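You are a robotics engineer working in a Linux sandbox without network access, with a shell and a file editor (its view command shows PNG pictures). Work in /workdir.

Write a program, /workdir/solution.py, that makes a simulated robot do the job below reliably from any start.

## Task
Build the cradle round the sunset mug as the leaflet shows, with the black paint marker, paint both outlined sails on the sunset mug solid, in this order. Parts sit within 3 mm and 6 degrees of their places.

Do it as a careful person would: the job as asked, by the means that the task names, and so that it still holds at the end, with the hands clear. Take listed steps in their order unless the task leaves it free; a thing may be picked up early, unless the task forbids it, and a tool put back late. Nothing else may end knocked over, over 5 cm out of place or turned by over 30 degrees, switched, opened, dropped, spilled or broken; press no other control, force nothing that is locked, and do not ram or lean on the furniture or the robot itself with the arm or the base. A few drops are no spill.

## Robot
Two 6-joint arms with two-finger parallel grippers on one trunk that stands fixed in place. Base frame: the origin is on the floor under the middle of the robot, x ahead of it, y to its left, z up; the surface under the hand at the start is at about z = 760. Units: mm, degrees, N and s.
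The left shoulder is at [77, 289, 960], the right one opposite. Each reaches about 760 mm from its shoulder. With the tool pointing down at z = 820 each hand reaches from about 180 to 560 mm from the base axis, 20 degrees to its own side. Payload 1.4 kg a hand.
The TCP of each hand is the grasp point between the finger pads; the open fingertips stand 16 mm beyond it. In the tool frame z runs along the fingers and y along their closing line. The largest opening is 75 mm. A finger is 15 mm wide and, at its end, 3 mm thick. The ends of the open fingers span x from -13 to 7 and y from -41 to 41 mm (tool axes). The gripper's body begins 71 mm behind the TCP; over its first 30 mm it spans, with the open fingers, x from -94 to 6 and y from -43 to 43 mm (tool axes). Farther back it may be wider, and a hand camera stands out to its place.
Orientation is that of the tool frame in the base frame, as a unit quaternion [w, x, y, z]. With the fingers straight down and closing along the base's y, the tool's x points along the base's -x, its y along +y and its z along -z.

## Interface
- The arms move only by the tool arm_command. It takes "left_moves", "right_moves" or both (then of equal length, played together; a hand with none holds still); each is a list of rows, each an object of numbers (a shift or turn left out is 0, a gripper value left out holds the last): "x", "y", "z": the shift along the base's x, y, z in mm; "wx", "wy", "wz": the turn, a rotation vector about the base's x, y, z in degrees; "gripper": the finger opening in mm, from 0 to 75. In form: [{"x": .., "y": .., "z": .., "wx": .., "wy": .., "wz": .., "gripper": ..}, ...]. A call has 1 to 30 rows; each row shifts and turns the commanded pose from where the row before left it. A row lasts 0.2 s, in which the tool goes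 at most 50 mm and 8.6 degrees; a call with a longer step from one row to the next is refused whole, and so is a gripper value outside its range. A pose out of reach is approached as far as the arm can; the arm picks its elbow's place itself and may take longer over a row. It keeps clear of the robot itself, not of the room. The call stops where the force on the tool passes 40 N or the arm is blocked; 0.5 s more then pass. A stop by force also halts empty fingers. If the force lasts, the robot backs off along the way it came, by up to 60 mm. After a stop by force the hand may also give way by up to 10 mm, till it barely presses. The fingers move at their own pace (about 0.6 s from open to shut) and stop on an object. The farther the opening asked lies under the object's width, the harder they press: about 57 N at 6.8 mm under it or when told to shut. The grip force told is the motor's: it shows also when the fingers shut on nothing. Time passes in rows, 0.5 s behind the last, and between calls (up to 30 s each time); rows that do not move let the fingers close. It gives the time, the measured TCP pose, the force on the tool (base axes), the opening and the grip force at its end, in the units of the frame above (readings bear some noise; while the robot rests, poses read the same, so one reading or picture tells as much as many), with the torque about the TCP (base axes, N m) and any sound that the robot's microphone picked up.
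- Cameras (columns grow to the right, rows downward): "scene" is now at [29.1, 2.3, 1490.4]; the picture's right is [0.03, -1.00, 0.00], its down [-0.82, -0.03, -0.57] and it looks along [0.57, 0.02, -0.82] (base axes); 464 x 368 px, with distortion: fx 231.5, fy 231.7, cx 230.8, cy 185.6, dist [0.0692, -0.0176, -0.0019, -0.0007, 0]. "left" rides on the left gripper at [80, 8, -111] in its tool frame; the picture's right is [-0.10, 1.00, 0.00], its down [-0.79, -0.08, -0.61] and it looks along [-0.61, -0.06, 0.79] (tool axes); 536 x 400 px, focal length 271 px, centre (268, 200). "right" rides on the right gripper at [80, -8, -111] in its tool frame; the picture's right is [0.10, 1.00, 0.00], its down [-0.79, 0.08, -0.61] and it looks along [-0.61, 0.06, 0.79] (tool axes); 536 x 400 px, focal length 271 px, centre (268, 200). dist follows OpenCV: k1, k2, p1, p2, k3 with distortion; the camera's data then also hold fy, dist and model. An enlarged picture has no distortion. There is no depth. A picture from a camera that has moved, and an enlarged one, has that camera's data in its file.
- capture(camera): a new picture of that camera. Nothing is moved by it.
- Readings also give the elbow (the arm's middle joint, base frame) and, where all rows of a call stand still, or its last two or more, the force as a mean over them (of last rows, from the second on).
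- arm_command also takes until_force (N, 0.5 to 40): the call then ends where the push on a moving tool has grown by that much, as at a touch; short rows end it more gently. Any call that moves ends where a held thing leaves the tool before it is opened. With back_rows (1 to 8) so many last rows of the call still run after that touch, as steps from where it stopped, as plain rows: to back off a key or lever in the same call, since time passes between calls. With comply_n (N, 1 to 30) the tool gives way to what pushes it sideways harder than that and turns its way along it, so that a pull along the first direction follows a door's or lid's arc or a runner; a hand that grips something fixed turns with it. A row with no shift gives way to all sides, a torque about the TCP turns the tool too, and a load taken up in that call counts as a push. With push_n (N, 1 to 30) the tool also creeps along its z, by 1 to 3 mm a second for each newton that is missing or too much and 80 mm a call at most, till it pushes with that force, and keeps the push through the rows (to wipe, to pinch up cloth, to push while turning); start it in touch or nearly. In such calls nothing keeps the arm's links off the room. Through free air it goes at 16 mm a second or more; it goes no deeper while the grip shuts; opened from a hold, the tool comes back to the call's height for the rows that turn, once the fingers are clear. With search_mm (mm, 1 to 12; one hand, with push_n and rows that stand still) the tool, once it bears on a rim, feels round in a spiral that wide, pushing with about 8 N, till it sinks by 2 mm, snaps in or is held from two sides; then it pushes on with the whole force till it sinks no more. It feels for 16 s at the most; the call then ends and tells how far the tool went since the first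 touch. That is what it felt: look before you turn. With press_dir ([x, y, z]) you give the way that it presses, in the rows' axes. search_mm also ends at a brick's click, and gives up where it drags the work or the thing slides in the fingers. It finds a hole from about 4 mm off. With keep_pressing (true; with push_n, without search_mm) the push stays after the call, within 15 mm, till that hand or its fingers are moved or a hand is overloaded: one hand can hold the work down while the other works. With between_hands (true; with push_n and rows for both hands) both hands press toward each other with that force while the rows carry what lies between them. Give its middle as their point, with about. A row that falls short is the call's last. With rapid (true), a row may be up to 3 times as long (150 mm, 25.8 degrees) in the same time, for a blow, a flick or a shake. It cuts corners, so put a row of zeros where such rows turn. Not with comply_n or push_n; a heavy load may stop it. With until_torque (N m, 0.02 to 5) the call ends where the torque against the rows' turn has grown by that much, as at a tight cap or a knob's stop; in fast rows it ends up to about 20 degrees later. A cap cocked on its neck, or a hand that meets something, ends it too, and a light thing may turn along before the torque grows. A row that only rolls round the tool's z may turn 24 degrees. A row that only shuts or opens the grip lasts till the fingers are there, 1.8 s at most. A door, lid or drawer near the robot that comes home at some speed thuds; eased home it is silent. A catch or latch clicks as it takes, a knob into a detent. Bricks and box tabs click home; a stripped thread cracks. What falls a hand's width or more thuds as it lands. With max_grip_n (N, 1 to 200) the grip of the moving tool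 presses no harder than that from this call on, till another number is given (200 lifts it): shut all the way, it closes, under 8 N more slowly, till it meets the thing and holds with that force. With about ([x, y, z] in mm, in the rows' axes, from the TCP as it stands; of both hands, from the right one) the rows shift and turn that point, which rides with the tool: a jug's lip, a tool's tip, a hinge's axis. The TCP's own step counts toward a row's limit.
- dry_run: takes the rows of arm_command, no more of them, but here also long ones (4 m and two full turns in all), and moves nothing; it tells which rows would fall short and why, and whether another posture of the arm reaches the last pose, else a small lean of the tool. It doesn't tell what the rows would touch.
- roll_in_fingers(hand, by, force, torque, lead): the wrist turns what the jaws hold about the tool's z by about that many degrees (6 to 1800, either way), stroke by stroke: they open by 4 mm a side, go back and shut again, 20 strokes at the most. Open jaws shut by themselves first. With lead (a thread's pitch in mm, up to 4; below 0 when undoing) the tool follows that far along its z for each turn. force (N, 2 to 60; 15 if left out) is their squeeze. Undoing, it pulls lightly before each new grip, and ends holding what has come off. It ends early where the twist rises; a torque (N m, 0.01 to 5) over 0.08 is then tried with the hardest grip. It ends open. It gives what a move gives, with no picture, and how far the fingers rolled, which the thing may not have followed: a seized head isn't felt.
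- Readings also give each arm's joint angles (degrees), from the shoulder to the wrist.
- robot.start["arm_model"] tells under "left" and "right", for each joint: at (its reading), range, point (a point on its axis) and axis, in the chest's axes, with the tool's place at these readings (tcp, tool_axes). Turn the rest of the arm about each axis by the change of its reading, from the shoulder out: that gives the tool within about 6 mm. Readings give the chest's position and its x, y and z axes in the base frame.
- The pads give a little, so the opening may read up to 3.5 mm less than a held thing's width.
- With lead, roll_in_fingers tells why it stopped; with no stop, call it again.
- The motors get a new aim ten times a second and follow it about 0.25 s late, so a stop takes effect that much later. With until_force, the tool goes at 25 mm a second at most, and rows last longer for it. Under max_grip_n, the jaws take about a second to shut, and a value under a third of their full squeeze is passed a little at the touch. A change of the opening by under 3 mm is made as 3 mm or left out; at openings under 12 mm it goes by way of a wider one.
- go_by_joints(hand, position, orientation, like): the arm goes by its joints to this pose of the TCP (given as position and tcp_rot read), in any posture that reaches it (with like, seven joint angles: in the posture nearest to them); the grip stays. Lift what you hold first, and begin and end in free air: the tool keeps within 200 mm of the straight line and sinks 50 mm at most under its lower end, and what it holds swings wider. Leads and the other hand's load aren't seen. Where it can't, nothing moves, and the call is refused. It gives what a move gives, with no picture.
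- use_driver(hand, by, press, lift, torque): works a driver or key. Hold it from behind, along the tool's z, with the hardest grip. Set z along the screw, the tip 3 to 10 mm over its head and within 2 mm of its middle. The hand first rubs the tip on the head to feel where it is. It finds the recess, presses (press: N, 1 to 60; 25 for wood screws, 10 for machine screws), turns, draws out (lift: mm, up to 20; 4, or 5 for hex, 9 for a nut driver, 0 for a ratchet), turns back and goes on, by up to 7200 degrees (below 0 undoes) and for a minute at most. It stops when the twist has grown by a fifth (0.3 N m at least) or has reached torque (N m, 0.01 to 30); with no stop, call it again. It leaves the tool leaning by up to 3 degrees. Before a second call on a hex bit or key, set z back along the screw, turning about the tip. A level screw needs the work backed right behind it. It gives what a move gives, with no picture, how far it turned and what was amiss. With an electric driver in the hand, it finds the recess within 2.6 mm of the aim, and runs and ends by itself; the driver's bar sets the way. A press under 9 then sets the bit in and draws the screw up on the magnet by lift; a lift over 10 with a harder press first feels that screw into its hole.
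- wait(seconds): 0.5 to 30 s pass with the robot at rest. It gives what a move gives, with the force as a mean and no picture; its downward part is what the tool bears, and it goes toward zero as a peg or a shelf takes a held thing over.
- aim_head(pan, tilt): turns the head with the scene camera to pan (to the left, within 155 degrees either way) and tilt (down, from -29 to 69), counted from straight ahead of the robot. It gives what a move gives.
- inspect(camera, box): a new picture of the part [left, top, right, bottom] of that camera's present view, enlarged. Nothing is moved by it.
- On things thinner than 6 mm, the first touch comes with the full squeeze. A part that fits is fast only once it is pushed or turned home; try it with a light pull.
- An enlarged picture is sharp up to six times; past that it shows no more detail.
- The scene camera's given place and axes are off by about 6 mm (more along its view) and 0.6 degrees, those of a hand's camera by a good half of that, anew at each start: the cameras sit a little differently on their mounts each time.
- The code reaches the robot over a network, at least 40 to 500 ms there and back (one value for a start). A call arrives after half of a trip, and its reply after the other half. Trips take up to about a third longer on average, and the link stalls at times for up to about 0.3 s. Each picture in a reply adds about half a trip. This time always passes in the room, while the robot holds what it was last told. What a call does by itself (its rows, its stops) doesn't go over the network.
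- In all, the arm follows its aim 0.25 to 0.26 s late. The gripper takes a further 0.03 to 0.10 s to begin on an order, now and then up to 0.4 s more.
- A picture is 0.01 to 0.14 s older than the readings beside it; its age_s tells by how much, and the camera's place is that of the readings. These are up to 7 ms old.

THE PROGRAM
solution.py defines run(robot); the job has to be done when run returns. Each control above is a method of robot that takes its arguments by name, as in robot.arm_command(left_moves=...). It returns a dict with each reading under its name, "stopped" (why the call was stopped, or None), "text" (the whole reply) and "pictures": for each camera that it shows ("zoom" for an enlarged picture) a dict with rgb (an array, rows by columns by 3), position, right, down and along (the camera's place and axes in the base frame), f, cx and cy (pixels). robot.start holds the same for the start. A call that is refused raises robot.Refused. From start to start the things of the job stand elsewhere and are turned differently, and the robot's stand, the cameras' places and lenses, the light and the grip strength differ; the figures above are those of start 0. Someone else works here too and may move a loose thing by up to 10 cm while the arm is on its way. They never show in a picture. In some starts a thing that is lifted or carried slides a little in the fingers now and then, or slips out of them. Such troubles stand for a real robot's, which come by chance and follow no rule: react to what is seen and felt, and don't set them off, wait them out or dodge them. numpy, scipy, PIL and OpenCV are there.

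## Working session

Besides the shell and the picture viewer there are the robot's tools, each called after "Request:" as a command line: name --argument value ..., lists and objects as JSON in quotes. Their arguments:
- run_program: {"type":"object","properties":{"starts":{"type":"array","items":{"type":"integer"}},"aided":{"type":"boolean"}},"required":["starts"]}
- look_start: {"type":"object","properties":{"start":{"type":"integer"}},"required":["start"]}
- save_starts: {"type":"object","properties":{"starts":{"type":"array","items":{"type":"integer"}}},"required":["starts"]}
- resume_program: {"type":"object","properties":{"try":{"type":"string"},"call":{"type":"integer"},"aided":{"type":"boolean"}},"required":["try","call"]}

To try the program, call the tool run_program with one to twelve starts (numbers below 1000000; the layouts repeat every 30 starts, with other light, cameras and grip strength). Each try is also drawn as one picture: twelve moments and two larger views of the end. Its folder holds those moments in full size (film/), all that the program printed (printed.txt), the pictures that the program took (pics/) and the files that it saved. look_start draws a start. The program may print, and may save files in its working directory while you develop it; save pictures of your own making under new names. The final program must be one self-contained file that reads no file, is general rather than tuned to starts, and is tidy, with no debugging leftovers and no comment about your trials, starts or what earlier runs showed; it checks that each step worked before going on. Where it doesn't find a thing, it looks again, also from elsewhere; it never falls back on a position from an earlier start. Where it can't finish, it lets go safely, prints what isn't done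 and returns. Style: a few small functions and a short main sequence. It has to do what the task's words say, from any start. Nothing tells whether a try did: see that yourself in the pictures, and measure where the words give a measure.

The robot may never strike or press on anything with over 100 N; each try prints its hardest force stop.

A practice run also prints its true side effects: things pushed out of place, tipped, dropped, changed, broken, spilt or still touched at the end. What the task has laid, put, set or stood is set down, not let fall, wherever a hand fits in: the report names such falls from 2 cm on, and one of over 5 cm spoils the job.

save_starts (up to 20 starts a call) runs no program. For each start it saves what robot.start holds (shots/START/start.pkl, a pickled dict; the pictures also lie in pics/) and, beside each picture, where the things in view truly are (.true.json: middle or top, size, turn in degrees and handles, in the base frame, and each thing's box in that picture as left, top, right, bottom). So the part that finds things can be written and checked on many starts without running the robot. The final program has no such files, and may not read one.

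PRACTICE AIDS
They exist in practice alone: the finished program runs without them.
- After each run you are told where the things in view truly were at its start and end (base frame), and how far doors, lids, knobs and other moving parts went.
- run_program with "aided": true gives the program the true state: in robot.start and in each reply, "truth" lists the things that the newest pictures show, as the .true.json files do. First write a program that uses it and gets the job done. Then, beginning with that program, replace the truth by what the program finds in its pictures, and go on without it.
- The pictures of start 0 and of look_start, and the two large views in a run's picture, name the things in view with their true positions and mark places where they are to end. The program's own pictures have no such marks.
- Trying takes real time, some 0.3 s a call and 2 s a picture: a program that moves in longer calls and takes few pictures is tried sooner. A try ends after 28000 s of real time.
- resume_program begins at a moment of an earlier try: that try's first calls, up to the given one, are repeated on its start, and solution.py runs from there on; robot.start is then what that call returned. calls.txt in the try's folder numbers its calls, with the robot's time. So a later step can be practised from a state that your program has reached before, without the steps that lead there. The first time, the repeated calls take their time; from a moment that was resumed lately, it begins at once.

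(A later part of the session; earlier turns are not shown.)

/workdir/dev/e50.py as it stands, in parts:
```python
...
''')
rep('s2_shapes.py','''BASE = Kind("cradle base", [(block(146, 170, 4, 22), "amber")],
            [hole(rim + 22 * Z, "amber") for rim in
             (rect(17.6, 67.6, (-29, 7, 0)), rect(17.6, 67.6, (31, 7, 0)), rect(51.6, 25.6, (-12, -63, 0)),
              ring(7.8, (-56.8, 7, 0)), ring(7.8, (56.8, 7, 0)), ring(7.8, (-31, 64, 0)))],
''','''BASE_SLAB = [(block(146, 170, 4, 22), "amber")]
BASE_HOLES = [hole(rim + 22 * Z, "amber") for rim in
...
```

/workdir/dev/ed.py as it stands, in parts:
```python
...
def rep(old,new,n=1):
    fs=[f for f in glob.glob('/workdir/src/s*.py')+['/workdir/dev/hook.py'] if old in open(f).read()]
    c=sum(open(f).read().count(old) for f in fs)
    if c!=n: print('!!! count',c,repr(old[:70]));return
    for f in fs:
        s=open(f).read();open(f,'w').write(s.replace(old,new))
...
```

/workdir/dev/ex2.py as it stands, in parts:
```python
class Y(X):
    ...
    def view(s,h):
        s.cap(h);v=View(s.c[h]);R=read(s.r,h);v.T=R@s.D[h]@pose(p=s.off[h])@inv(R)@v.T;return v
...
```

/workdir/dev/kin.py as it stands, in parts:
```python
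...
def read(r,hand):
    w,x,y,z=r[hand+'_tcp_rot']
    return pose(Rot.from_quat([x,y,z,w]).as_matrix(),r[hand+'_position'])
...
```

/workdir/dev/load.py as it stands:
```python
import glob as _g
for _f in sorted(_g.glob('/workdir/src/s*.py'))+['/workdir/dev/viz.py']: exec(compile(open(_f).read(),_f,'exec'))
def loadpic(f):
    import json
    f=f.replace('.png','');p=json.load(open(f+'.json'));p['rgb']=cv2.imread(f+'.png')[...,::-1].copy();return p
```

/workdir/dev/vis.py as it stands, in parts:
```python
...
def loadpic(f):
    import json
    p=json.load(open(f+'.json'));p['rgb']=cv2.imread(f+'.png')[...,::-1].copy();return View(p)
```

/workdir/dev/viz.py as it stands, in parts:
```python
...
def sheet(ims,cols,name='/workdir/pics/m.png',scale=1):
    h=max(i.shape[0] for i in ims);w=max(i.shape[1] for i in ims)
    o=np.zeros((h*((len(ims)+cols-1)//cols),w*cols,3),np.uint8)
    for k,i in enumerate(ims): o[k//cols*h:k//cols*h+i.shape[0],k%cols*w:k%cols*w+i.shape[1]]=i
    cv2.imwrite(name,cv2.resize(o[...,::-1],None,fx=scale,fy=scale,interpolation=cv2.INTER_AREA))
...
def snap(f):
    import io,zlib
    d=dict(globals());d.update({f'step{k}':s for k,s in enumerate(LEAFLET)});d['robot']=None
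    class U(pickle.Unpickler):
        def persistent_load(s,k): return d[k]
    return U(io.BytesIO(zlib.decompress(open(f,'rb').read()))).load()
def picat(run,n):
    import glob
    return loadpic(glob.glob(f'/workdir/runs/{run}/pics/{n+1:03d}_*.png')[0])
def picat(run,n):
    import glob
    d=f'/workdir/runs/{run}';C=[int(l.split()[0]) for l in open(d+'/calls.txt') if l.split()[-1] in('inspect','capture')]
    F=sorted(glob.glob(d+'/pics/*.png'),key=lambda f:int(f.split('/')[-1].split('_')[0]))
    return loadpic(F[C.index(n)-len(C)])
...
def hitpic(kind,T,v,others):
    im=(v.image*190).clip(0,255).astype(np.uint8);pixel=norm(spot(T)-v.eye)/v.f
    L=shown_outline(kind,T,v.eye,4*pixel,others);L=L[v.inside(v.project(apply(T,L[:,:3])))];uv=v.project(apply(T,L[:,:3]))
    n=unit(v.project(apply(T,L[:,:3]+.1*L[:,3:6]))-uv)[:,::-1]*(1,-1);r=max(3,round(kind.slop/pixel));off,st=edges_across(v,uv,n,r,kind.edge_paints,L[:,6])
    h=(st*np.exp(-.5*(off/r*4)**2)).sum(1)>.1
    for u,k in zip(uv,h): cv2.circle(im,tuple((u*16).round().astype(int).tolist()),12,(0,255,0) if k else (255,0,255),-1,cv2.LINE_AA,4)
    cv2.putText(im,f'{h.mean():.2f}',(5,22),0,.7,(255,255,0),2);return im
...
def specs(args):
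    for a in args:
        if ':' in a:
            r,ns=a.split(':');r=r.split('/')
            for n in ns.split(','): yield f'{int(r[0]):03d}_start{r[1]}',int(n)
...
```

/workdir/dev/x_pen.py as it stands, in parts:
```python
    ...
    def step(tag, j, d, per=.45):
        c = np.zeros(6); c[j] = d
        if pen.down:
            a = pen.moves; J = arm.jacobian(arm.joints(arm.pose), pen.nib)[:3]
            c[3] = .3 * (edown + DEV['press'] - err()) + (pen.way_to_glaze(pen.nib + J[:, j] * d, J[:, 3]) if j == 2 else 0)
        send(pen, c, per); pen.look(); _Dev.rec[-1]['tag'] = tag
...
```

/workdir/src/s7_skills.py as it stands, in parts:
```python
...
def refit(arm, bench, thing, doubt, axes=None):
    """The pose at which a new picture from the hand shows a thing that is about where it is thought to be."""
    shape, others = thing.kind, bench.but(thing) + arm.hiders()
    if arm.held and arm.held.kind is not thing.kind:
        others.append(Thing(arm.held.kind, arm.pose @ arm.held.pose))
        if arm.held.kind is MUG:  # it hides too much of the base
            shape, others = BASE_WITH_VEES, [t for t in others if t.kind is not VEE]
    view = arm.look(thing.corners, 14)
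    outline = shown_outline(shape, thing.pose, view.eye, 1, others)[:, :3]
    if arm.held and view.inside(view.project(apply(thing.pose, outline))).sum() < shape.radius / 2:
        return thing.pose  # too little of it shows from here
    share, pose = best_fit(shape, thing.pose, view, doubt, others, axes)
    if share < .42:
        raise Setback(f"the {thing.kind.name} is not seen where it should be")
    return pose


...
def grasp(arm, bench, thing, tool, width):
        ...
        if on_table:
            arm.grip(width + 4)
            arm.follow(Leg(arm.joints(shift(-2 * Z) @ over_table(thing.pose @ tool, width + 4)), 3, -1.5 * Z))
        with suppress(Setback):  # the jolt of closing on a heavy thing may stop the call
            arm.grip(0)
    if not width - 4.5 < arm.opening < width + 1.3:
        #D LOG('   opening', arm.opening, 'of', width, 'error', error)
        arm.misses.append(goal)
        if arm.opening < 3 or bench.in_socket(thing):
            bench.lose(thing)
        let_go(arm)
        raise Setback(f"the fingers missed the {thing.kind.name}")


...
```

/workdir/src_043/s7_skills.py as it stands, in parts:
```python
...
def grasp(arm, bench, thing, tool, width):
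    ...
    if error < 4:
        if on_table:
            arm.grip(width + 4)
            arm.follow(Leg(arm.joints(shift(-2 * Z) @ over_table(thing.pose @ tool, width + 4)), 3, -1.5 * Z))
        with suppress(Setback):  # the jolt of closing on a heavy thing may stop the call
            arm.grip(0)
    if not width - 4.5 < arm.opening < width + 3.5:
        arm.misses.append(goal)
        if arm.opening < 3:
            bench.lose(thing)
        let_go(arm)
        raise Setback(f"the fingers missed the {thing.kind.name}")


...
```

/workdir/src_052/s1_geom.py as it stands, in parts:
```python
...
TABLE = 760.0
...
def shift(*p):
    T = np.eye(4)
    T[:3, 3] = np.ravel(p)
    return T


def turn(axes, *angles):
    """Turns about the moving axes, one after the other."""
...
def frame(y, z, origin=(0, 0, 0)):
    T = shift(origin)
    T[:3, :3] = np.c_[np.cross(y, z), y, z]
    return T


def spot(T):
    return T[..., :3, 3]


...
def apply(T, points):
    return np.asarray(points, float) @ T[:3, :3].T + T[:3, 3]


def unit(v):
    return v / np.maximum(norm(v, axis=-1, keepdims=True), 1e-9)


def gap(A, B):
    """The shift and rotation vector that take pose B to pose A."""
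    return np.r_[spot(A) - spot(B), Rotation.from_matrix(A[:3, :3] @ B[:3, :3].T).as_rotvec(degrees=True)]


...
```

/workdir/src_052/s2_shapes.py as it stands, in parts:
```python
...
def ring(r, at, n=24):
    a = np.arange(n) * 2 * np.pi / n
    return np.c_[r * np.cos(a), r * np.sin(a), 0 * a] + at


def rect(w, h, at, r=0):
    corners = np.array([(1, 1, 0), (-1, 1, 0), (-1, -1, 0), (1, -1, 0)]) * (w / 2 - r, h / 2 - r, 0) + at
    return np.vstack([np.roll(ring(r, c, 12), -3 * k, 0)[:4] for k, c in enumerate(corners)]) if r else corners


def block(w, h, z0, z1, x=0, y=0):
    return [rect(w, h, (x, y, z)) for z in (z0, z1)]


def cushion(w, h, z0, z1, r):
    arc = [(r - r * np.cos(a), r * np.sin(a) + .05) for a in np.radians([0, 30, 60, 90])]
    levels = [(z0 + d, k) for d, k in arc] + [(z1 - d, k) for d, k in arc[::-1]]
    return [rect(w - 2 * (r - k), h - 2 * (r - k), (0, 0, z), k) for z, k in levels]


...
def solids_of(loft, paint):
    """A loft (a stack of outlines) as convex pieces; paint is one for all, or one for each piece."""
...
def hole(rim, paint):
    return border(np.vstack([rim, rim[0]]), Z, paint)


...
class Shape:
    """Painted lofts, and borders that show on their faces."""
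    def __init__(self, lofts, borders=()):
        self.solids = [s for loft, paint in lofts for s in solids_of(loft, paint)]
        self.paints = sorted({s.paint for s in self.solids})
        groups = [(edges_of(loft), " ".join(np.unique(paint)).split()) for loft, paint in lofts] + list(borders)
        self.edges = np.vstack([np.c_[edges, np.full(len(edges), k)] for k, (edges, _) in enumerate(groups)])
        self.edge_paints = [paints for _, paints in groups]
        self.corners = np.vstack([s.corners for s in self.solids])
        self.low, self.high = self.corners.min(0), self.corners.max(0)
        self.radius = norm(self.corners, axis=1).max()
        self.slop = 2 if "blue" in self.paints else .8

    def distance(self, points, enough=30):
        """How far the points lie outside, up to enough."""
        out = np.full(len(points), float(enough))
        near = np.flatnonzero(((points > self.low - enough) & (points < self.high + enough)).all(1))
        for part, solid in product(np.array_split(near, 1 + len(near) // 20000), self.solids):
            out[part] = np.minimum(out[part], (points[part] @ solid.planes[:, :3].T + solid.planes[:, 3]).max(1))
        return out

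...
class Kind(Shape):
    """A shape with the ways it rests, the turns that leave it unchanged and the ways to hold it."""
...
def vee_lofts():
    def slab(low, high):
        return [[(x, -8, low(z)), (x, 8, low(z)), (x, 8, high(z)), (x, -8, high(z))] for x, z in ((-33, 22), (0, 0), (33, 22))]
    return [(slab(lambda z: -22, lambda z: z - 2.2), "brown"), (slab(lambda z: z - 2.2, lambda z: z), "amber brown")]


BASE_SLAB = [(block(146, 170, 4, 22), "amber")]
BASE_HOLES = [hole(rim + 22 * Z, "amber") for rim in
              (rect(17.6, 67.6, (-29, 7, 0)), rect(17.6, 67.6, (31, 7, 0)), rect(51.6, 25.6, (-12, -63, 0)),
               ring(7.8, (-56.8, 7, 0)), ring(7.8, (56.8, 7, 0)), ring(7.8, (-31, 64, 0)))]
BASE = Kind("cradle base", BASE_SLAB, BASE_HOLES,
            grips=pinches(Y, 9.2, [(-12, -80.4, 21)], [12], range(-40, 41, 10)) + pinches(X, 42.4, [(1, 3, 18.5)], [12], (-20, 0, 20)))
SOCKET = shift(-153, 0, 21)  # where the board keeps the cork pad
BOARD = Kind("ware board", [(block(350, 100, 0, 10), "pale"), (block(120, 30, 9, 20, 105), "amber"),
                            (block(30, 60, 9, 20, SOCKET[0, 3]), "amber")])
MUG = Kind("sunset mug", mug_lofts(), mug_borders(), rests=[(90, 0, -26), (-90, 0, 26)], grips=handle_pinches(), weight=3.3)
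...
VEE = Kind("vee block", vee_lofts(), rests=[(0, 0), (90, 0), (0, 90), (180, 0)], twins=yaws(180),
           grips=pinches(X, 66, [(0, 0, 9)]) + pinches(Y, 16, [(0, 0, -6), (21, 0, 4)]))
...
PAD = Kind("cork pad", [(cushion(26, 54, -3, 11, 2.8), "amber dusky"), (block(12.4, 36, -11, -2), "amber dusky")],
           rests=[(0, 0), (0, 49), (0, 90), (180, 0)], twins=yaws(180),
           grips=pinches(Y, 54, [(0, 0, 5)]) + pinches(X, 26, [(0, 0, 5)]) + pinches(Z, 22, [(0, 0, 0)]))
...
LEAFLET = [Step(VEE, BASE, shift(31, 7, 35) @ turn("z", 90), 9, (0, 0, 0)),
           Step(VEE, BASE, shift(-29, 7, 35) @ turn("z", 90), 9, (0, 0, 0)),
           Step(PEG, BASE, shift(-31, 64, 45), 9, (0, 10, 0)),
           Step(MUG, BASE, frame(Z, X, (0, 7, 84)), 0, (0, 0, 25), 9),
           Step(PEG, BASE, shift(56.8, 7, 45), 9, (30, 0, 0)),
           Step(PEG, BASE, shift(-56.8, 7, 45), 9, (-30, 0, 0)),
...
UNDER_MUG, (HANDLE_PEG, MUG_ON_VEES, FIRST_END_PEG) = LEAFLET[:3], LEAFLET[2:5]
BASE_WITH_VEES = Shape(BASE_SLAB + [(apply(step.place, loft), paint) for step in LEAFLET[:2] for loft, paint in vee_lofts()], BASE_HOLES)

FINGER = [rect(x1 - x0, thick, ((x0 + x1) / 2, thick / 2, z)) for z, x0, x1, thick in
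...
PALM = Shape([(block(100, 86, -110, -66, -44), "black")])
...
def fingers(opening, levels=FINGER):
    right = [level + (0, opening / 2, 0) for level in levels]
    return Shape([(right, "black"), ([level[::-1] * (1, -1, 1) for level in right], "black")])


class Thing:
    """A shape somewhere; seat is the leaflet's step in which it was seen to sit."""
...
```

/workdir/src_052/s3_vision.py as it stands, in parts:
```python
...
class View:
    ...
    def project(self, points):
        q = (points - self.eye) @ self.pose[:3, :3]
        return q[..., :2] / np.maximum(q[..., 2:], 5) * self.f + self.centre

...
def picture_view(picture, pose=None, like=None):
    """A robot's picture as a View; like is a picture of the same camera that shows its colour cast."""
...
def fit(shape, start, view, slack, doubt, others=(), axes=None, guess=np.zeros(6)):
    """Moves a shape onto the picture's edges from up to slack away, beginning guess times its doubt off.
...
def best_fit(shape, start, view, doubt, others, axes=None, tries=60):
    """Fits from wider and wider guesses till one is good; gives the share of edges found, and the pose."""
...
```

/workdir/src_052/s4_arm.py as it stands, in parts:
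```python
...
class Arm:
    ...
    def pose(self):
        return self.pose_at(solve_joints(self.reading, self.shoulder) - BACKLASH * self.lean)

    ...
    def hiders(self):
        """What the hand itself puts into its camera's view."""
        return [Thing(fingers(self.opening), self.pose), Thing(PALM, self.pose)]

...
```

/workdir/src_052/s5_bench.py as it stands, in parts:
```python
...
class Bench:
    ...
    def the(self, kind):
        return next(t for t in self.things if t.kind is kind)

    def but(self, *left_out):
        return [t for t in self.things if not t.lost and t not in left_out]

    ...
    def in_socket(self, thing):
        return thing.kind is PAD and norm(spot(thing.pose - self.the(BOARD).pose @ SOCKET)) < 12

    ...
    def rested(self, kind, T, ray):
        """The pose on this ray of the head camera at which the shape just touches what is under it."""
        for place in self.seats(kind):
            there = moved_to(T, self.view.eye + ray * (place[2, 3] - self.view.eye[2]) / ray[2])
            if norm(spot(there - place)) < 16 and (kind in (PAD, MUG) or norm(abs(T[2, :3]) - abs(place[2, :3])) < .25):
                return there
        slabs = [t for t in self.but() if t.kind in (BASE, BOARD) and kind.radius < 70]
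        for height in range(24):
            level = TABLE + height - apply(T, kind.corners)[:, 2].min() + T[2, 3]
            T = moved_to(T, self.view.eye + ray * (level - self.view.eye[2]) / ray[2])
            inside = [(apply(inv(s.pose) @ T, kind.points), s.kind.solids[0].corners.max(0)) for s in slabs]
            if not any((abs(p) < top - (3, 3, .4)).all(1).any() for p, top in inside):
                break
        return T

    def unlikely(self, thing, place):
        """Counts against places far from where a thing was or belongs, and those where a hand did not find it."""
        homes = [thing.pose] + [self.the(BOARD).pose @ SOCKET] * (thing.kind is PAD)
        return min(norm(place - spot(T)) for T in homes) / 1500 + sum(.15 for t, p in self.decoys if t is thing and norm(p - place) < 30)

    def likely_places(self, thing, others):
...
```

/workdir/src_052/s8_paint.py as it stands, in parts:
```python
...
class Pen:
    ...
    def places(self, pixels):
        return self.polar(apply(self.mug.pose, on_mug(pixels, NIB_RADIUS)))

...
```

View /workdir/pics/m.png

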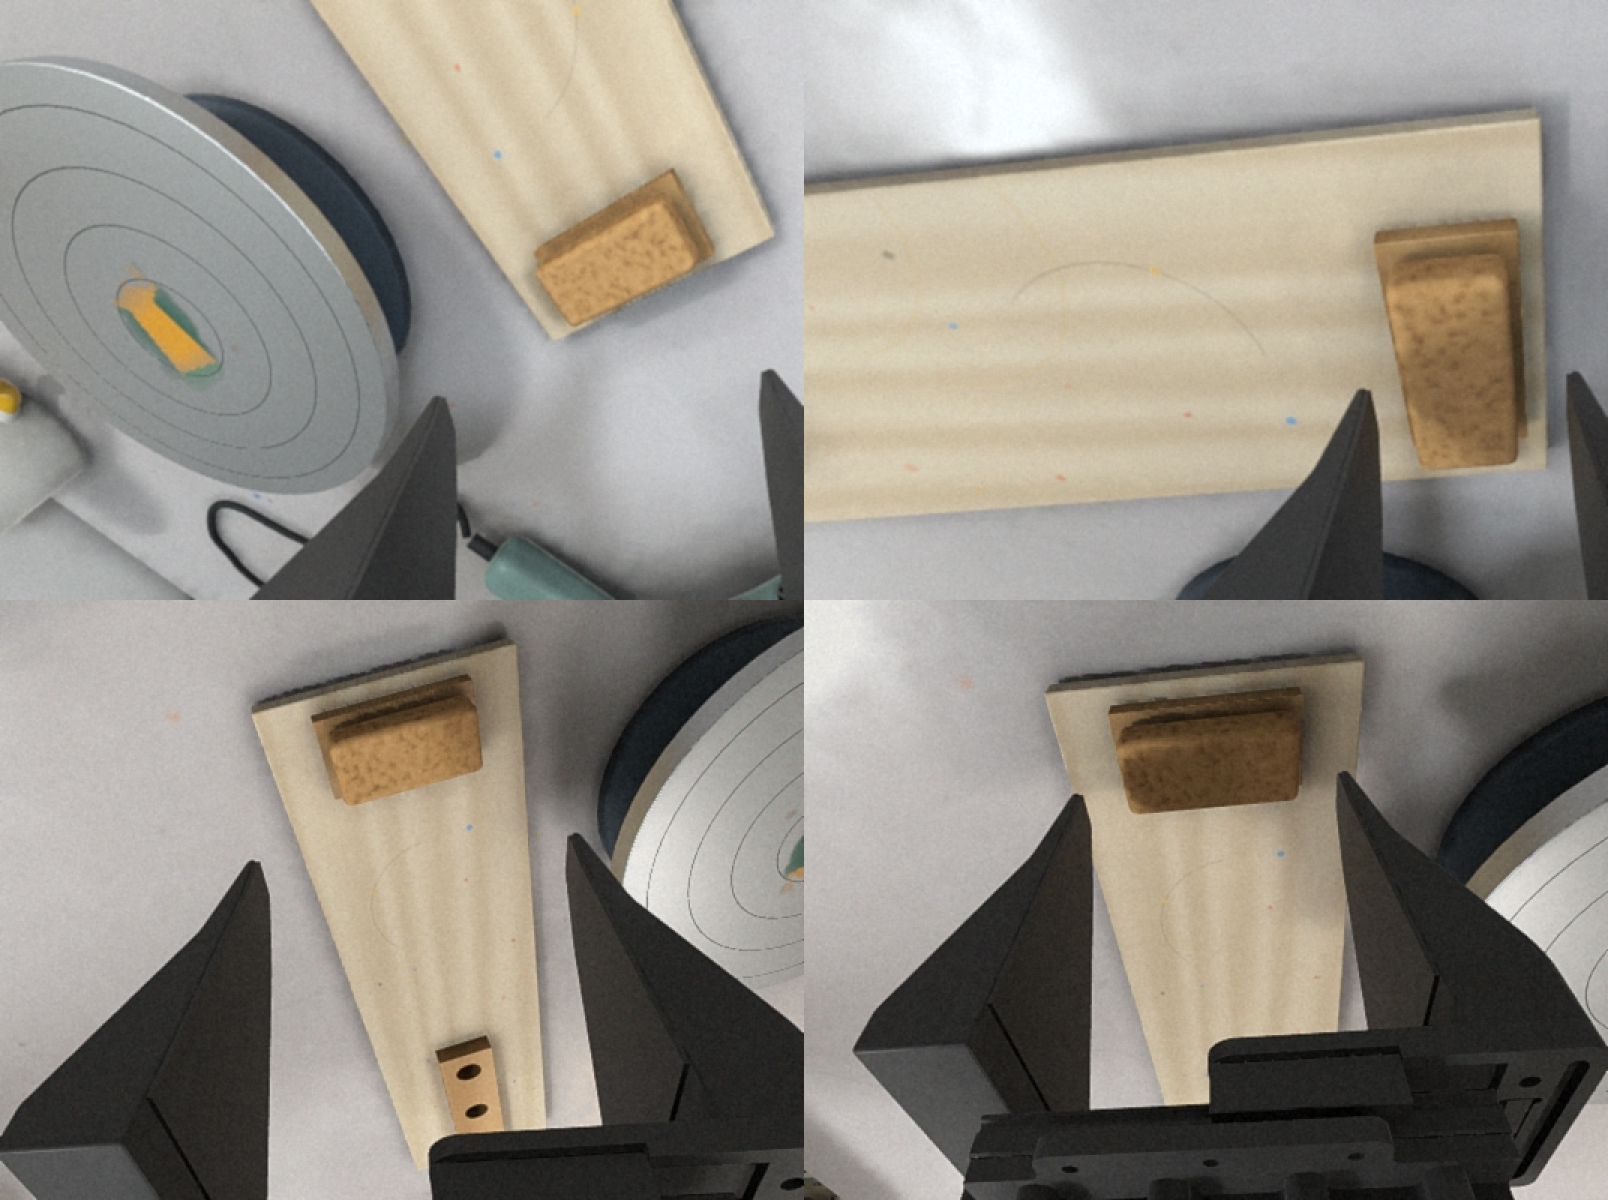

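```bash
cd /workdir/dev; cat > t76.py <<'E'
exec(open('load.py').read())
V=[picture_view(picat(r,n)) for r,n in specs(['52/140:487,490','44/80:530,533','52/140:507,511'])]
def model(p):
    z0,z1,sw,sl,sz,sx,rl,rw,rz,rx=p
    return Shape([(block(350,100,z0,z1),'pale'),(block(rl,rw,z1-1,rz,rx),'amber'),(block(sw,sl,z1-1,sz,sx),'amber'),(apply(shift(sx,0,21),cushion(26,54,-3,11,2.8)),'amber dusky')])
p=np.array([4,10,32,60,18,-153,120,32,20,105.])
B=shift(507,16,760)@turn('z',-90)
def hid(v,k):
    cam=frame(unit(np.array([-.79,-.08 if k<4 else .08,-.61])),unit(np.array([-.61,-.06 if k<4 else .06,.79])),(80,8 if k<4 else -8,-111));T=v.pose@inv(cam)
    return [Thing(fingers([75,42,75,70,75,42][k]-2),T),Thing(PALM,T)]
H=[hid(v,k) for k,v in enumerate(V)]
S=model(p);T=[best_fit(S,B,v,(8,8,6,2,2,2),h,shift(508,169 if k<4 else -80,781),tries=60)[1] for k,(v,h) in enumerate(zip(V,H))]
def score(p):
    S=model(p);R=[fit(S,t,v,2,(3,3,3,1,1,1),h) for t,v,h in zip(T,V,H)]
    return np.mean([r[1].mean() for r in R]),[r[0] for r in R]
best,T=score(p);print(best)
for st in (2,1,1,.5):
    for i in range(len(p)):
        for d in(st,-st):
            q=p.copy();q[i]+=d;s,t=score(q)
            if s>best+.001: best,p,T=s,q,t
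    print(best,p)
for t in T: print(gap(t@SOCKET,B@SOCKET))
sheet([hitpic(model(p),t,v,h) for t,v,h in zip(T,V,H)],3)
E
timeout 550 python t76.py
```

```text
0.8184137691162507
0.8364709567663365 [   4.   10.   32.   60.   16. -153.  122.   32.   22.  105.]
0.8396347134046226 [   5.   10.   32.   60.   16. -153.  122.   32.   22.  105.]
0.8396347134046226 [   5.   10.   32.   60.   16. -153.  122.   32.   22.  105.]
0.8396347134046226 [   5.   10.   32.   60.   16. -153.  122.   32.   22.  105.]
[-4.21 -5.04  0.57 -2.35  3.03  0.21]
[-2.03  0.26  2.98 -2.26  3.98  0.33]
[-5.44 -3.42 -9.52 -1.61  3.24 -0.15]
[-4.14 -0.64 -6.23 -1.51  3.84  0.49]
[  2.93 -14.65  -9.52  -0.88   3.46  -3.56]
[22.93 -3.22  0.46  0.68  3.87 -4.  ]
```

View /workdir/pics/m.png

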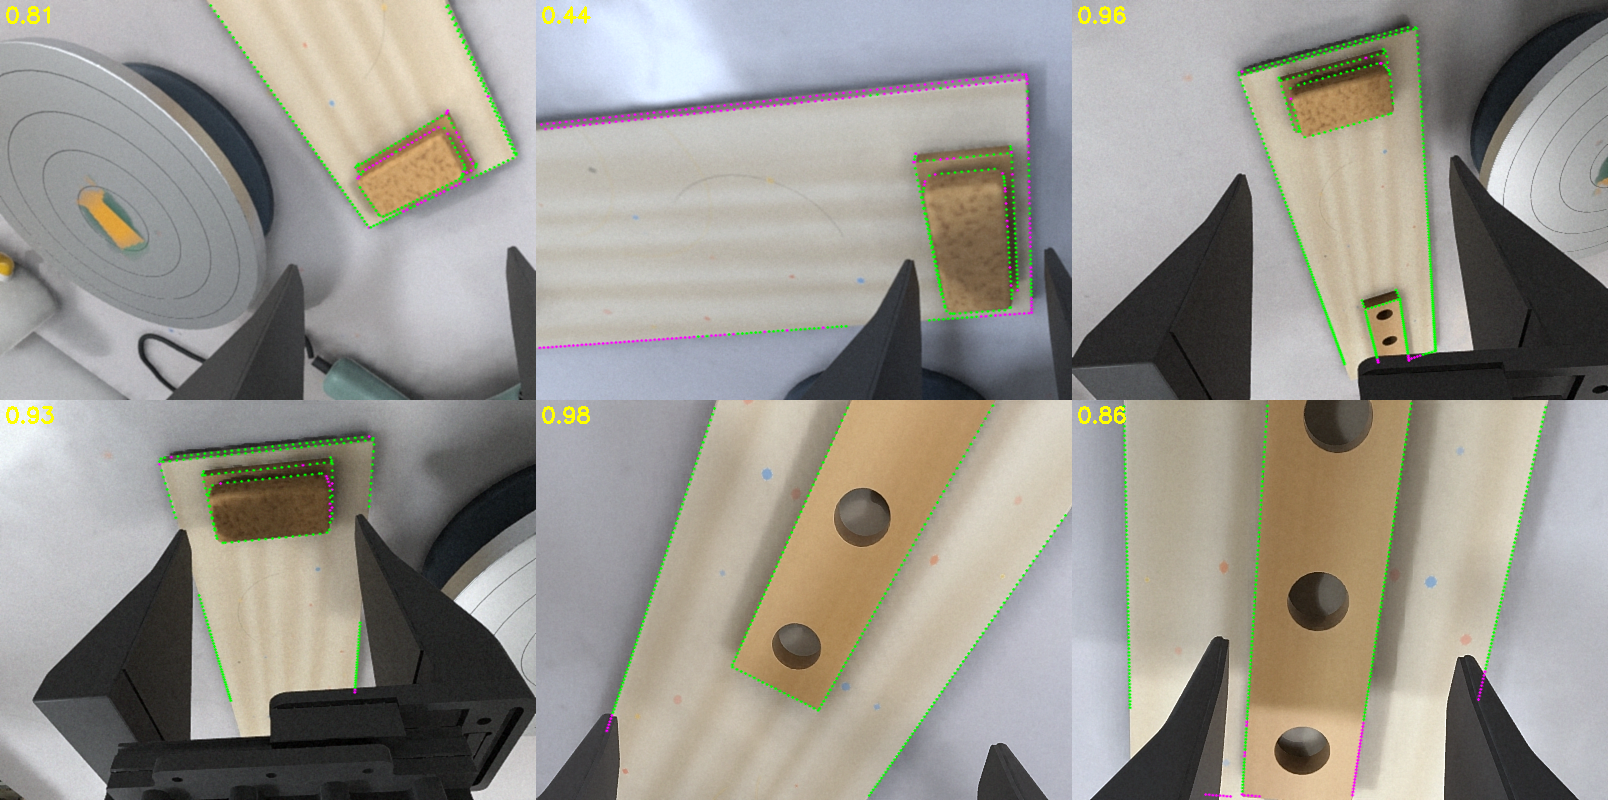

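```bash
cd /workdir/dev; ls ../runs/052_start140/pics | head -8 | tr '\n' ' '; cat > t77.py <<'E'
src=open('t76.py').read().split("S=model(p);T=")[0].replace("picture_view(picat(r,n))","picture_view(picat(r,n),None,loadpic(f'/workdir/runs/{r}/pics/000_'+('right' if n in(507,511) else 'left')))")
exec(src)
p=np.array([4,10,32,60,17,-153,120,32,20,105.])
S=model(p);T=[best_fit(S,B,v,(8,8,6,2,2,2),h,shift(508,169 if k<4 else -80,781),tries=60)[1] for k,(v,h) in enumerate(zip(V,H))]
def score(p):
    S=model(p);R=[fit(S,t,v,2,(3,3,3,1,1,1),h) for t,v,h in zip(T,V,H)]
    return np.array([r[1].mean() for r in R])
for i,vals in ((0,(0,2,3,4,5,6)),(2,(30,31,32,33,34)),(3,(58,59,60,61,62)),(4,(14,15,16,17,18,20)),(6,(118,120,122,124)),(7,(30,31,32,33))):
    print(i,[(x,round(score(np.r_[p[:i],x,p[i+1:]]).mean(),3)) for x in vals])
rng=np.random.default_rng(1)
for k in range(4):
    for name,sh,extra in (('old',BOARD,1),('new',S,0)):
        out=[]
        for j in range(5):
            T0=shift(rng.normal(size=3)*(4,4,3))@T[k];ax=T0@SOCKET
            s,t=best_fit(sh,T0,V[k],(6,6,4,1,1,1),H[k]+[Thing(PAD,ax)]*extra,ax)
            out.append(f'{s:.2f}{gap(t@SOCKET,T[k]@SOCKET)[:3].round(1)}')
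        print(k,name,*out)
E
timeout 570 python t77.py
```

```text
000_left.json 000_left.png 000_right.json 000_right.png 000_scene.json 000_scene.png 005_scene.json 005_scene.png 0 [(0, np.float64(0.898)), (2, np.float64(0.914)), (3, np.float64(0.918)), (4, np.float64(0.923)), (5, np.float64(0.919)), (6, np.float64(0.885))]
2 [(30, np.float64(0.894)), (31, np.float64(0.908)), (32, np.float64(0.923)), (33, np.float64(0.912)), (34, np.float64(0.906))]
3 [(58, np.float64(0.908)), (59, np.float64(0.916)), (60, np.float64(0.923)), (61, np.float64(0.92)), (62, np.float64(0.899))]
4 [(14, np.float64(0.905)), (15, np.float64(0.914)), (16, np.float64(0.92)), (17, np.float64(0.923)), (18, np.float64(0.913)), (20, np.float64(0.896))]
6 [(118, np.float64(0.917)), (120, np.float64(0.923)), (122, np.float64(0.927)), (124, np.float64(0.934))]
7 [(30, np.float64(0.836)), (31, np.float64(0.852)), (32, np.float64(0.923)), (33, np.float64(0.87))]
0 old 0.81[ 0.4 -1.2 -5.2] 0.86[ 0.3 -1.  -5.7] 0.81[ 0.3 -1.1 -5.2] 0.77[ 0.4 -1.1 -5.2] 0.78[ 0.6  2.4 -4.8]
0 new 0.82[-0.  -0.1  0.4] 0.83[-0.  -0.1  0.3] 0.81[-0.  -0.1  0.4] 0.79[ 0.  -0.1  0.2] 0.82[-0.  -0.   0.2]
1 old 0.88[ 2.1  0.4 -7.2] 0.91[ 1.2 -0.3 -3.2] 0.87[ 2.   0.4 -6.9] 0.89[ 2.   0.4 -7. ] 0.89[ 2.   0.4 -7. ]
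1 new 0.94[-0.   0.   0.1] 0.95[-0.  -0.   0.2] 0.93[-0.  -0.   0.1] 0.93[-0.1 -0.   0.2] 0.93[-0.   0.   0.1]
2 old 0.88[-0.1 -0.9 -0.8] 0.87[ 0.  -0.8 -0.6] 0.85[-0.1 -0.9 -0.9] 0.86[-0.1 -0.9 -0.8] 0.87[-0.  -0.8 -0.7]
2 new 0.93[ 0.  -0.1 -0.2] 0.94[ 0.  -0.  -0.1] 0.93[ 0.  -0.1 -0.2] 0.94[ 0.  -0.  -0.1] 0.94[ 0.  -0.  -0.1]
3 old 0.92[ 0.3 -0.9 -1.1] 0.84[ 0.2 -0.9 -1.2] 0.91[ 0.3 -0.9 -1.2] 0.88[ 0.2 -0.9 -1.2] 0.94[ 0.  -0.8 -0.7]
3 new 0.91[ 0.  -0.  -0.1] 0.92[0. 0. 0.] 0.92[0. 0. 0.] 0.94[0. 0. 0.] 0.93[0.  0.  0.1]
```

```bash
cd /workdir/dev; python - <<'E'
exec(open('load.py').read())
for n in ('0041','0062','0130'):
    arms,b,c,_=snap(f'/workdir/runs/050_start131/snap{n}.pkl')
    print(n,spot(b.the(BASE).pose),spot(b.the(BOARD).pose),[a.calibrated_offset for a in arms])
E
grep -n "BOARD" ../src/*.py | cut -c1-170
```

```text
0041 [ 578.79 -304.69  756.  ] [449.51 104.34 760.  ] [array([-5.42, -1.86, -1.77]), array([ 0.25, -2.1 , -0.75])]
0062 [ 525.19 -337.39  760.  ] [449.55 104.34 760.  ] [array([-5.42, -1.86, -1.77]), array([ 0.81, -2.23, -0.97])]
0130 [ 400.1  -278.15  760.  ] [449.55 104.35 760.  ] [array([-5.42, -1.86, -1.77]), array([ 1.19, -2.62, -0.19])]
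../src/s2_shapes.py:190:BOARD = Kind("ware board", [(block(350, 100, 0, 10), "pale"), (block(120, 30, 9, 20, 105), "amber"),
../src/s3_vision.py:120:        back, margin = inv(other.pose), -1 if other.kind in (BASE, BOARD) else 1
../src/s5_bench.py:30:                       for kind in (BASE, BOARD, MUG, PEG, PEG, PEG, VEE, VEE, REST, PAD, MARKER)]
../src/s5_bench.py:45:        return thing.kind is PAD and norm(spot(thing.pose - self.the(BOARD).pose @ SOCKET)) < 12
../src/s5_bench.py:84:            thing.pose = self.the(BOARD).pose @ SOCKET
../src/s5_bench.py:106:        slabs = [t for t in self.but() if t.kind in (BASE, BOARD) and kind.radius < 70]
../src/s5_bench.py:117:        homes = [thing.pose] + [self.the(BOARD).pose @ SOCKET] * (thing.kind is PAD)
../src/s7_skills.py:92:        seen = refit(arm, bench, bench.the(BOARD), (6, 6, 4, 1, 1, 1), thing.pose) @ SOCKET
```

```bash
cd /workdir/dev; cat > e51.py <<'E'
from ed import *
rep('''        self.solids = [s for loft, paint in lofts for s in solids_of(loft, paint)]
''','''        self.lofts, self.borders = lofts, borders
        self.solids = [s for loft, paint in lofts for s in solids_of(loft, paint)]
''')
rep('''    def distance(self, points, enough=30):''','''    def carrying(self, other, places):
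        """One shape of this and of another at each of these places."""
        return Shape(self.lofts + [(apply(T, loft), paint) for T in places for loft, paint in other.lofts], self.borders)

    def distance(self, points, enough=30):''')
rep('''BASE_SLAB = [(block(146, 170, 4, 22), "amber")]
BASE_HOLES = [hole(rim + 22 * Z, "amber") for rim in
              (rect(17.6, 67.6, (-29, 7, 0)), rect(17.6, 67.6, (31, 7, 0)), rect(51.6, 25.6, (-12, -63, 0)),
               ring(7.8, (-56.8, 7, 0)), ring(7.8, (56.8, 7, 0)), ring(7.8, (-31, 64, 0)))]
BASE = Kind("cradle base", BASE_SLAB, BASE_HOLES,
''','''BASE = Kind("cradle base", [(block(146, 170, 4, 22), "amber")],
            [hole(rim + 22 * Z, "amber") for rim in
             (rect(17.6, 67.6, (-29, 7, 0)), rect(17.6, 67.6, (31, 7, 0)), rect(51.6, 25.6, (-12, -63, 0)),
              ring(7.8, (-56.8, 7, 0)), ring(7.8, (56.8, 7, 0)), ring(7.8, (-31, 64, 0)))],
''')
rep('''BOARD = Kind("ware board", [(block(350, 100, 0, 10), "pale"), (block(120, 30, 9, 20, 105), "amber"),
                            (block(30, 60, 9, 20, SOCKET[0, 3]), "amber")])''','''BOARD = Kind("ware board", [(block(350, 100, 4, 10), "pale"), (block(122, 32, 9, 20, 104), "amber"),
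                            (block(32, 60, 9, 17, SOCKET[0, 3]), "amber")])''')
rep('''BASE_WITH_VEES = Shape(BASE_SLAB + [(apply(step.place, loft), paint) for step in LEAFLET[:2] for loft, paint in vee_lofts()], BASE_HOLES)
''','''BASE_WITH_VEES, BOARD_WITH_PAD = BASE.carrying(VEE, [step.place for step in LEAFLET[:2]]), BOARD.carrying(PAD, [SOCKET])
''')
rep('''            level = TABLE + height - apply(T, kind.corners)[:, 2].min() + T[2, 3]
''','''            level = TABLE + height - (kind.corners @ T[2, :3]).min(initial=0)
''')
rep('''        return min(norm(place - spot(T)) for T in homes) / 1500 + sum(.15 for t, p in self.decoys if t is thing and norm(p - place) < 30)
''','''        misses = sum(norm(self.view.project(p) - self.view.project(place)) < 30 for t, p in self.decoys if t is thing)
        return min(norm(place - spot(T)) for T in homes) / 1500 + .15 * misses
''')
rep('''    shape, others = thing.kind, bench.but(thing) + arm.hiders()
    if arm.held and arm.held.kind is not thing.kind:
        others.append(Thing(arm.held.kind, arm.pose @ arm.held.pose))
        if arm.held.kind is MUG:  # it hides too much of the base
            shape, others = BASE_WITH_VEES, [t for t in others if t.kind is not VEE]
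''','''    shape, rider = (BOARD_WITH_PAD, PAD) if thing.kind is BOARD else (thing.kind, None)
    if thing.kind is BASE and arm.held and arm.held.kind is MUG:  # the mug hides too much of the base alone
        shape, rider = BASE_WITH_VEES, VEE
    others = [t for t in bench.but(thing) if t.kind is not rider] + arm.hiders()
    if arm.held and arm.held.kind is not thing.kind:
        others.append(Thing(arm.held.kind, arm.pose @ arm.held.pose))
''')
rep('if arm.opening < 3 or bench.in_socket(thing):','if arm.opening < 3:')
E
PYTHONPATH=. python e51.py; python mk.py setbacks=12 until=4800; grep -n "def project" -A4 ../src/s3_vision.py; cd ..; for d in runs/052_start*; do echo -n "$(basename $d): "; awk '/PICK/{m=($0~/mug/)} m&&/insert|sits/{print}' $d/log.txt | sed -E 's/.*(insert [0-9]+ off|sits) *(\[[^]]*\]).*/\1\2/; s/insert [0-9]+ off/i/; s/ +/ /g' | tr '\n' ' '; echo; done | cut -c1-330; awk '/PICK mug/{p=1} /SEATED mug/{p=0} p' runs/052_start138/log.txt | cut -c1-170 | grep -v -E "miss|refit base" | head -24
```

```text
50:    def project(self, points):
51-        q = (points - self.eye) @ self.pose[:3, :3]
52-        return q[..., :2] / np.maximum(q[..., 2:], 5) * self.f + self.centre
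53-
54-    def ray(self, uv):
052_start138: 338 796s SETBACK the sunset mug sits askew in the fingers i[-2.9 1.6 1.9 1.3 1.2 0.2] i[4.1 -1.1 0. 1.4 -1. -0.1] i[0.7 -0.9 -1.5 1.7 0. 0.1] i[0.7 -0.3 -1.3 1.6 0.2 0.1] sits[2. -2.1 0.8 2.4 1. 0.2] sits[1.5 -1. 0.9 1.7 0.8 0. ] sits[-1. -0.9 0.4 1.4 0.4 -0.4] 
052_start139: i[-0.5 1.6 7.3 0.7 0.5 -0.2] i[2.8 0.7 1.2 0.3 -0.9 0.1] i[0.2 -1.1 0.7 0.4 -0.4 -0. ] i[0.1 -0.3 0.4 0.2 -0.3 -0.1] sits[0.2 0.4 1. 0.3 -0.1 0. ] sits[0.4 0.4 1.2 0.3 0. 0.1] sits[-2.2 0.4 1. -0.7 0.6 -0.4] 
052_start140: i[-2.7 0.8 6.1 0.8 1.7 0.1] i[1.8 2. 2.1 1.9 -1.1 0.2] i[-0.1 1.8 0.9 1.1 -0.4 0.5] i[-0.2 0.8 0.7 0.8 -0.4 0.3] sits[-0.5 1.5 1.3 0.2 0.1 0.8] sits[-0.5 1.7 1.3 0.1 0.1 0.9] sits[-0.4 -1.2 1.4 -0. 0.4 0.5] sits[0.1 0.3 1.2 0.2 -0.1 0.3] sits[-0.7 -0. 0.5 0.4 1.4 -0.5] 
052_start141: i[-1.8 1.7 7.5 0.6 0.8 -0.4] i[3.7 0.2 2.1 0.2 -1.2 0. ] sits[0.3 1.1 1. 0.4 0.7 0. ] sits[0.2 1.2 1. 0.5 0.6 0.1] sits[0.5 -1.1 1.1 0.5 -0. -0.5] sits[-2.2 0.7 0.8 -0.3 1.4 -0. ] 
052_start142: i[-1.6 1.2 7. 0.4 0.9 -0.1] i[2.5 1.2 1.2 0.3 -0.8 -0.1] i[1.1 -0.3 0.8 0.4 -0.3 -0.3] sits[0.4 0.2 1.1 0.3 -0.1 -0.2] sits[0.6 0.4 1. 0.2 0.1 -0.1] sits[-1. 0.2 0.5 -0.1 0.1 0.1] 
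052_start143: i[-2.6 1.2 5.4 0. 1.5 -0.1] i[3.4 1.6 2.1 0.1 -1.5 0.1] i[0.2 0.6 0.4 0.2 -0.3 0. ] sits[-0.1 0.7 1.3 0.1 0.3 0.3] sits[0. 0.8 1.4 0. 0.4 0.3] sits[-2.3 -0.2 1.3 -0.9 1.1 -0.4] 
052_start144: i[-1.1 1.6 8.2 -0.1 0.8 -0.4] i[3.2 1.1 2. -0. -1.4 -0. ] i[0.2 0.4 0.5 0.2 -0.4 0.2] sits[0.3 0.6 1.2 0.1 -0. 0.3] sits[0.2 0.7 1.2 0. -0. 0.5] sits[-2.1 0.6 0.6 -0.6 1.2 0.3] 
052_start145: i[-1.6 2.5 3. 0.2 1.3 -0. ] i[3.1 0.3 1.6 0.2 -1.4 0.1] sits[-0.3 0.6 1.1 0. 0.8 0.1] sits[-0.3 0.7 1.1 -0. 0.8 0.1] sits[-1.8 0.6 2. -0.9 2. -0. ] 
294 686s PICK mug right cost 28.84 w 9 gc 16.28 final False [625.9 -140.6 801.1] tilt 42.63 at [76. 7. -15.] q [25. 66. 58. 19. -12. 9.] put [310. 300. 800.9]
297 696s refit mug 0.87 728 [-1.9 -1.2 -3.2 -0.2 0.8 -0.3]
301 706s grasped 9.00 [0.1 -0. 5.6 -0.1 -0.4 0.3]
303 709s refit mug 0.86 594 [-7.2 0.3 8.8 -4.9 1.2 -5.1]
308 728s refit mug 0.88 557 [0.2 0.1 -0.5 -0.2 0.6 0.3]
323 751s survey lost: [] base [404.8 -301.9 89.4]
325 762s examined mug [-0.4 -0.3 0.7 -0.2 1.2 -0.1] off [-8.1 -0.1 4.9] zero [-0.5 -0. 0.1 -1.6 0.1 1.5]
325 762s PICK mug left cost 10.16 w 9 gc 0.16 final False [320.1 301.4 801.6] tilt 15.77 at [76. 10. -3.] q [-21. 34. 117. 45. 7. 10.] put [310. 0. 800.9]
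328 770s refit mug 0.85 435 [4.4 2.2 2.8 -0.3 0.1 -0.9]
332 780s grasped 9.60 [-0.3 0.4 1.3 0.2 0.1 0.1]
334 783s refit mug 0.86 422 [0.1 -1.8 8. 8.6 6.4 1.3]
338 796s refit mug 0.86 427 [-2.4 -0.4 -5.9 -1.2 -4.4 0.7]
338 796s SETBACK the sunset mug sits askew in the fingers
340 800s refit mug 0.88 437 [-0.1 0.1 -0.1 0. -0.2 0. ]
343 809s refit mug 0.87 437 [-0. -0.1 -0.1 -0. -0.1 0. ]
356 825s survey lost: [] base [404.8 -301.9 89.4]
359 839s examined mug [-0.2 -0.1 0.4 0.5 1.3 -0.5] off [-9. -4.6 4. ] zero [-0.5 -0. 0.1 -1.6 0.1 1.5]
359 839s PICK mug left cost 6.44 w 9 gc 0.00 final False [312.8 303.8 801.3] tilt 5.98 at [75. 10. 0.] q [2. 36. 108. 43. -2. 65.] put [310. 0. 800.9]
362 846s refit mug 0.81 653 [2.3 -2.2 2.3 -0. 0.2 -0.2]
366 856s grasped 9.60 [1.4 0.3 0.9 0. 0. -0. ]
368 859s refit mug 0.80 514 [1.5 -0.3 2.8 -1.2 0.7 0.1]
371 870s refit mug 0.71 526 [-0.7 -0.7 -1.7 1.2 -1.1 -0.3]
384 888s survey lost: [] base [404.8 -301.9 89.4]
386 899s examined mug [-0.1 -0.1 0. 0.8 -0.1 0.4] off [-27.8 -6.2 0.7] zero [-0.6 0.5 -0.6 -3.3 0.6 -2.6]
```

```bash
cd /workdir/dev; cp -r ../src ../src_053; cat t67.py; timeout 500 python t67.py '052*'
```

```text
# coverage of the full outlines and spill, from first and last chart pictures
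exec(open('load.py').read())
import sys,glob,re
ims=[]
for d in [d for g in sys.argv[1:] for d in sorted(glob.glob(f'../runs/{g}/rec.pkl'))]:
    run=d.split('/')[2];R=pickle.load(open(d,'rb'));L=open(d[:-7]+'log.txt').read().split('\n')
    B=[l for l in L if ' bare ' in l]
    if not B: continue
    O=[l for l in L if ' outline ' in l][0];ints=lambda l:np.array(re.findall(r'-?\d+',l.split('[')[-1]),int)
    arms,b,_,_=snap(sorted(glob.glob(f'../runs/{run}/snap*[0-9].pkl'))[-1]);arm=arms[1]
    def chart(l):
        c=int(l.split()[0]);r=[r for r in R if r['call']<c][-1];v=picture_view(picat(run,c),r['cam'],arm.lens)
        im=sample(cv2.GaussianBlur(v.image,(0,0),.7),v.project(apply(r['seen'],on_mug(np.dstack(np.indices(CHART_SIZE)[::-1])))));k=np.ptp(im,axis=2);return k/np.median(k),im
    (c0,i0),(c1,i1)=chart(O),chart(B[-1]);z=np.zeros(CHART_SIZE,np.uint8);tr=z.copy();p=[]
    for r in R:
        if r['down']: p.append((r['nib'][2],41*np.arctan2(*r['nib'][:2])))
        elif p: cv2.polylines(tr,[on_chart(p)],False,1,14);p=[]
    painted=np.where(c0>.3,c1<.45*c0,np.roll(tr,ints(B[-1]),(1,0))>0)
    M=[cv2.fillPoly(z.copy(),[on_chart(s+ints(O)/10)],1) for s in SAILS];dist=cv2.distanceTransform(np.uint8(sum(M)==0),cv2.DIST_L2,5)/10
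    pp=cv2.morphologyEx(np.uint8(painted),cv2.MORPH_OPEN,disc(2))>0
    print(run,'area',[m.sum()//100 for m in M][0],'cover',np.array([(painted*m).sum()/m.sum() for m in M]),'spill mm2 >0,.5,1,1.5,2',np.array([(pp&(dist>t)).sum()/100 for t in (0,.5,1,1.5,2)]).round(1),'max %.1f'%dist[pp].max())
    for i in (i0,i1)[bool(ims):]:
        im=cv2.resize((i*190).clip(0,255).astype(np.uint8),None,fx=1.2,fy=1.2);cv2.polylines(im,[np.int32(on_chart(s+ints(O)/10)*1.2) for s in SAILS],True,(255,0,255));cv2.putText(im,run,(5,15),0,.5,(255,255,0));ims.append(im)
sheet(ims,3)
052_start138 area 115 cover [0.95 0.97] spill mm2 >0,.5,1,1.5,2 [34.   6.8  0.   0.   0. ] max 1.1
052_start139 area 115 cover [0.97 0.9 ] spill mm2 >0,.5,1,1.5,2 [28.5  5.8  0.1  0.   0. ] max 1.1
052_start141 area 115 cover [0.96 0.9 ] spill mm2 >0,.5,1,1.5,2 [40.6 14.9  2.5  0.   0. ] max 1.5
052_start142 area 115 cover [0.96 0.93] spill mm2 >0,.5,1,1.5,2 [56.7 28.9 17.9 13.   6.5] max 2.8
052_start143 area 115 cover [0.95 0.97] spill mm2 >0,.5,1,1.5,2 [47.9 16.3  2.9  0.3  0. ] max 1.8
052_start144 area 115 cover [0.95 0.93] spill mm2 >0,.5,1,1.5,2 [36.2 12.3  2.4  0.1  0. ] max 1.6
052_start145 area 115 cover [0.96 0.99] spill mm2 >0,.5,1,1.5,2 [45.6 13.9  0.7  0.   0. ] max 1.3
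```

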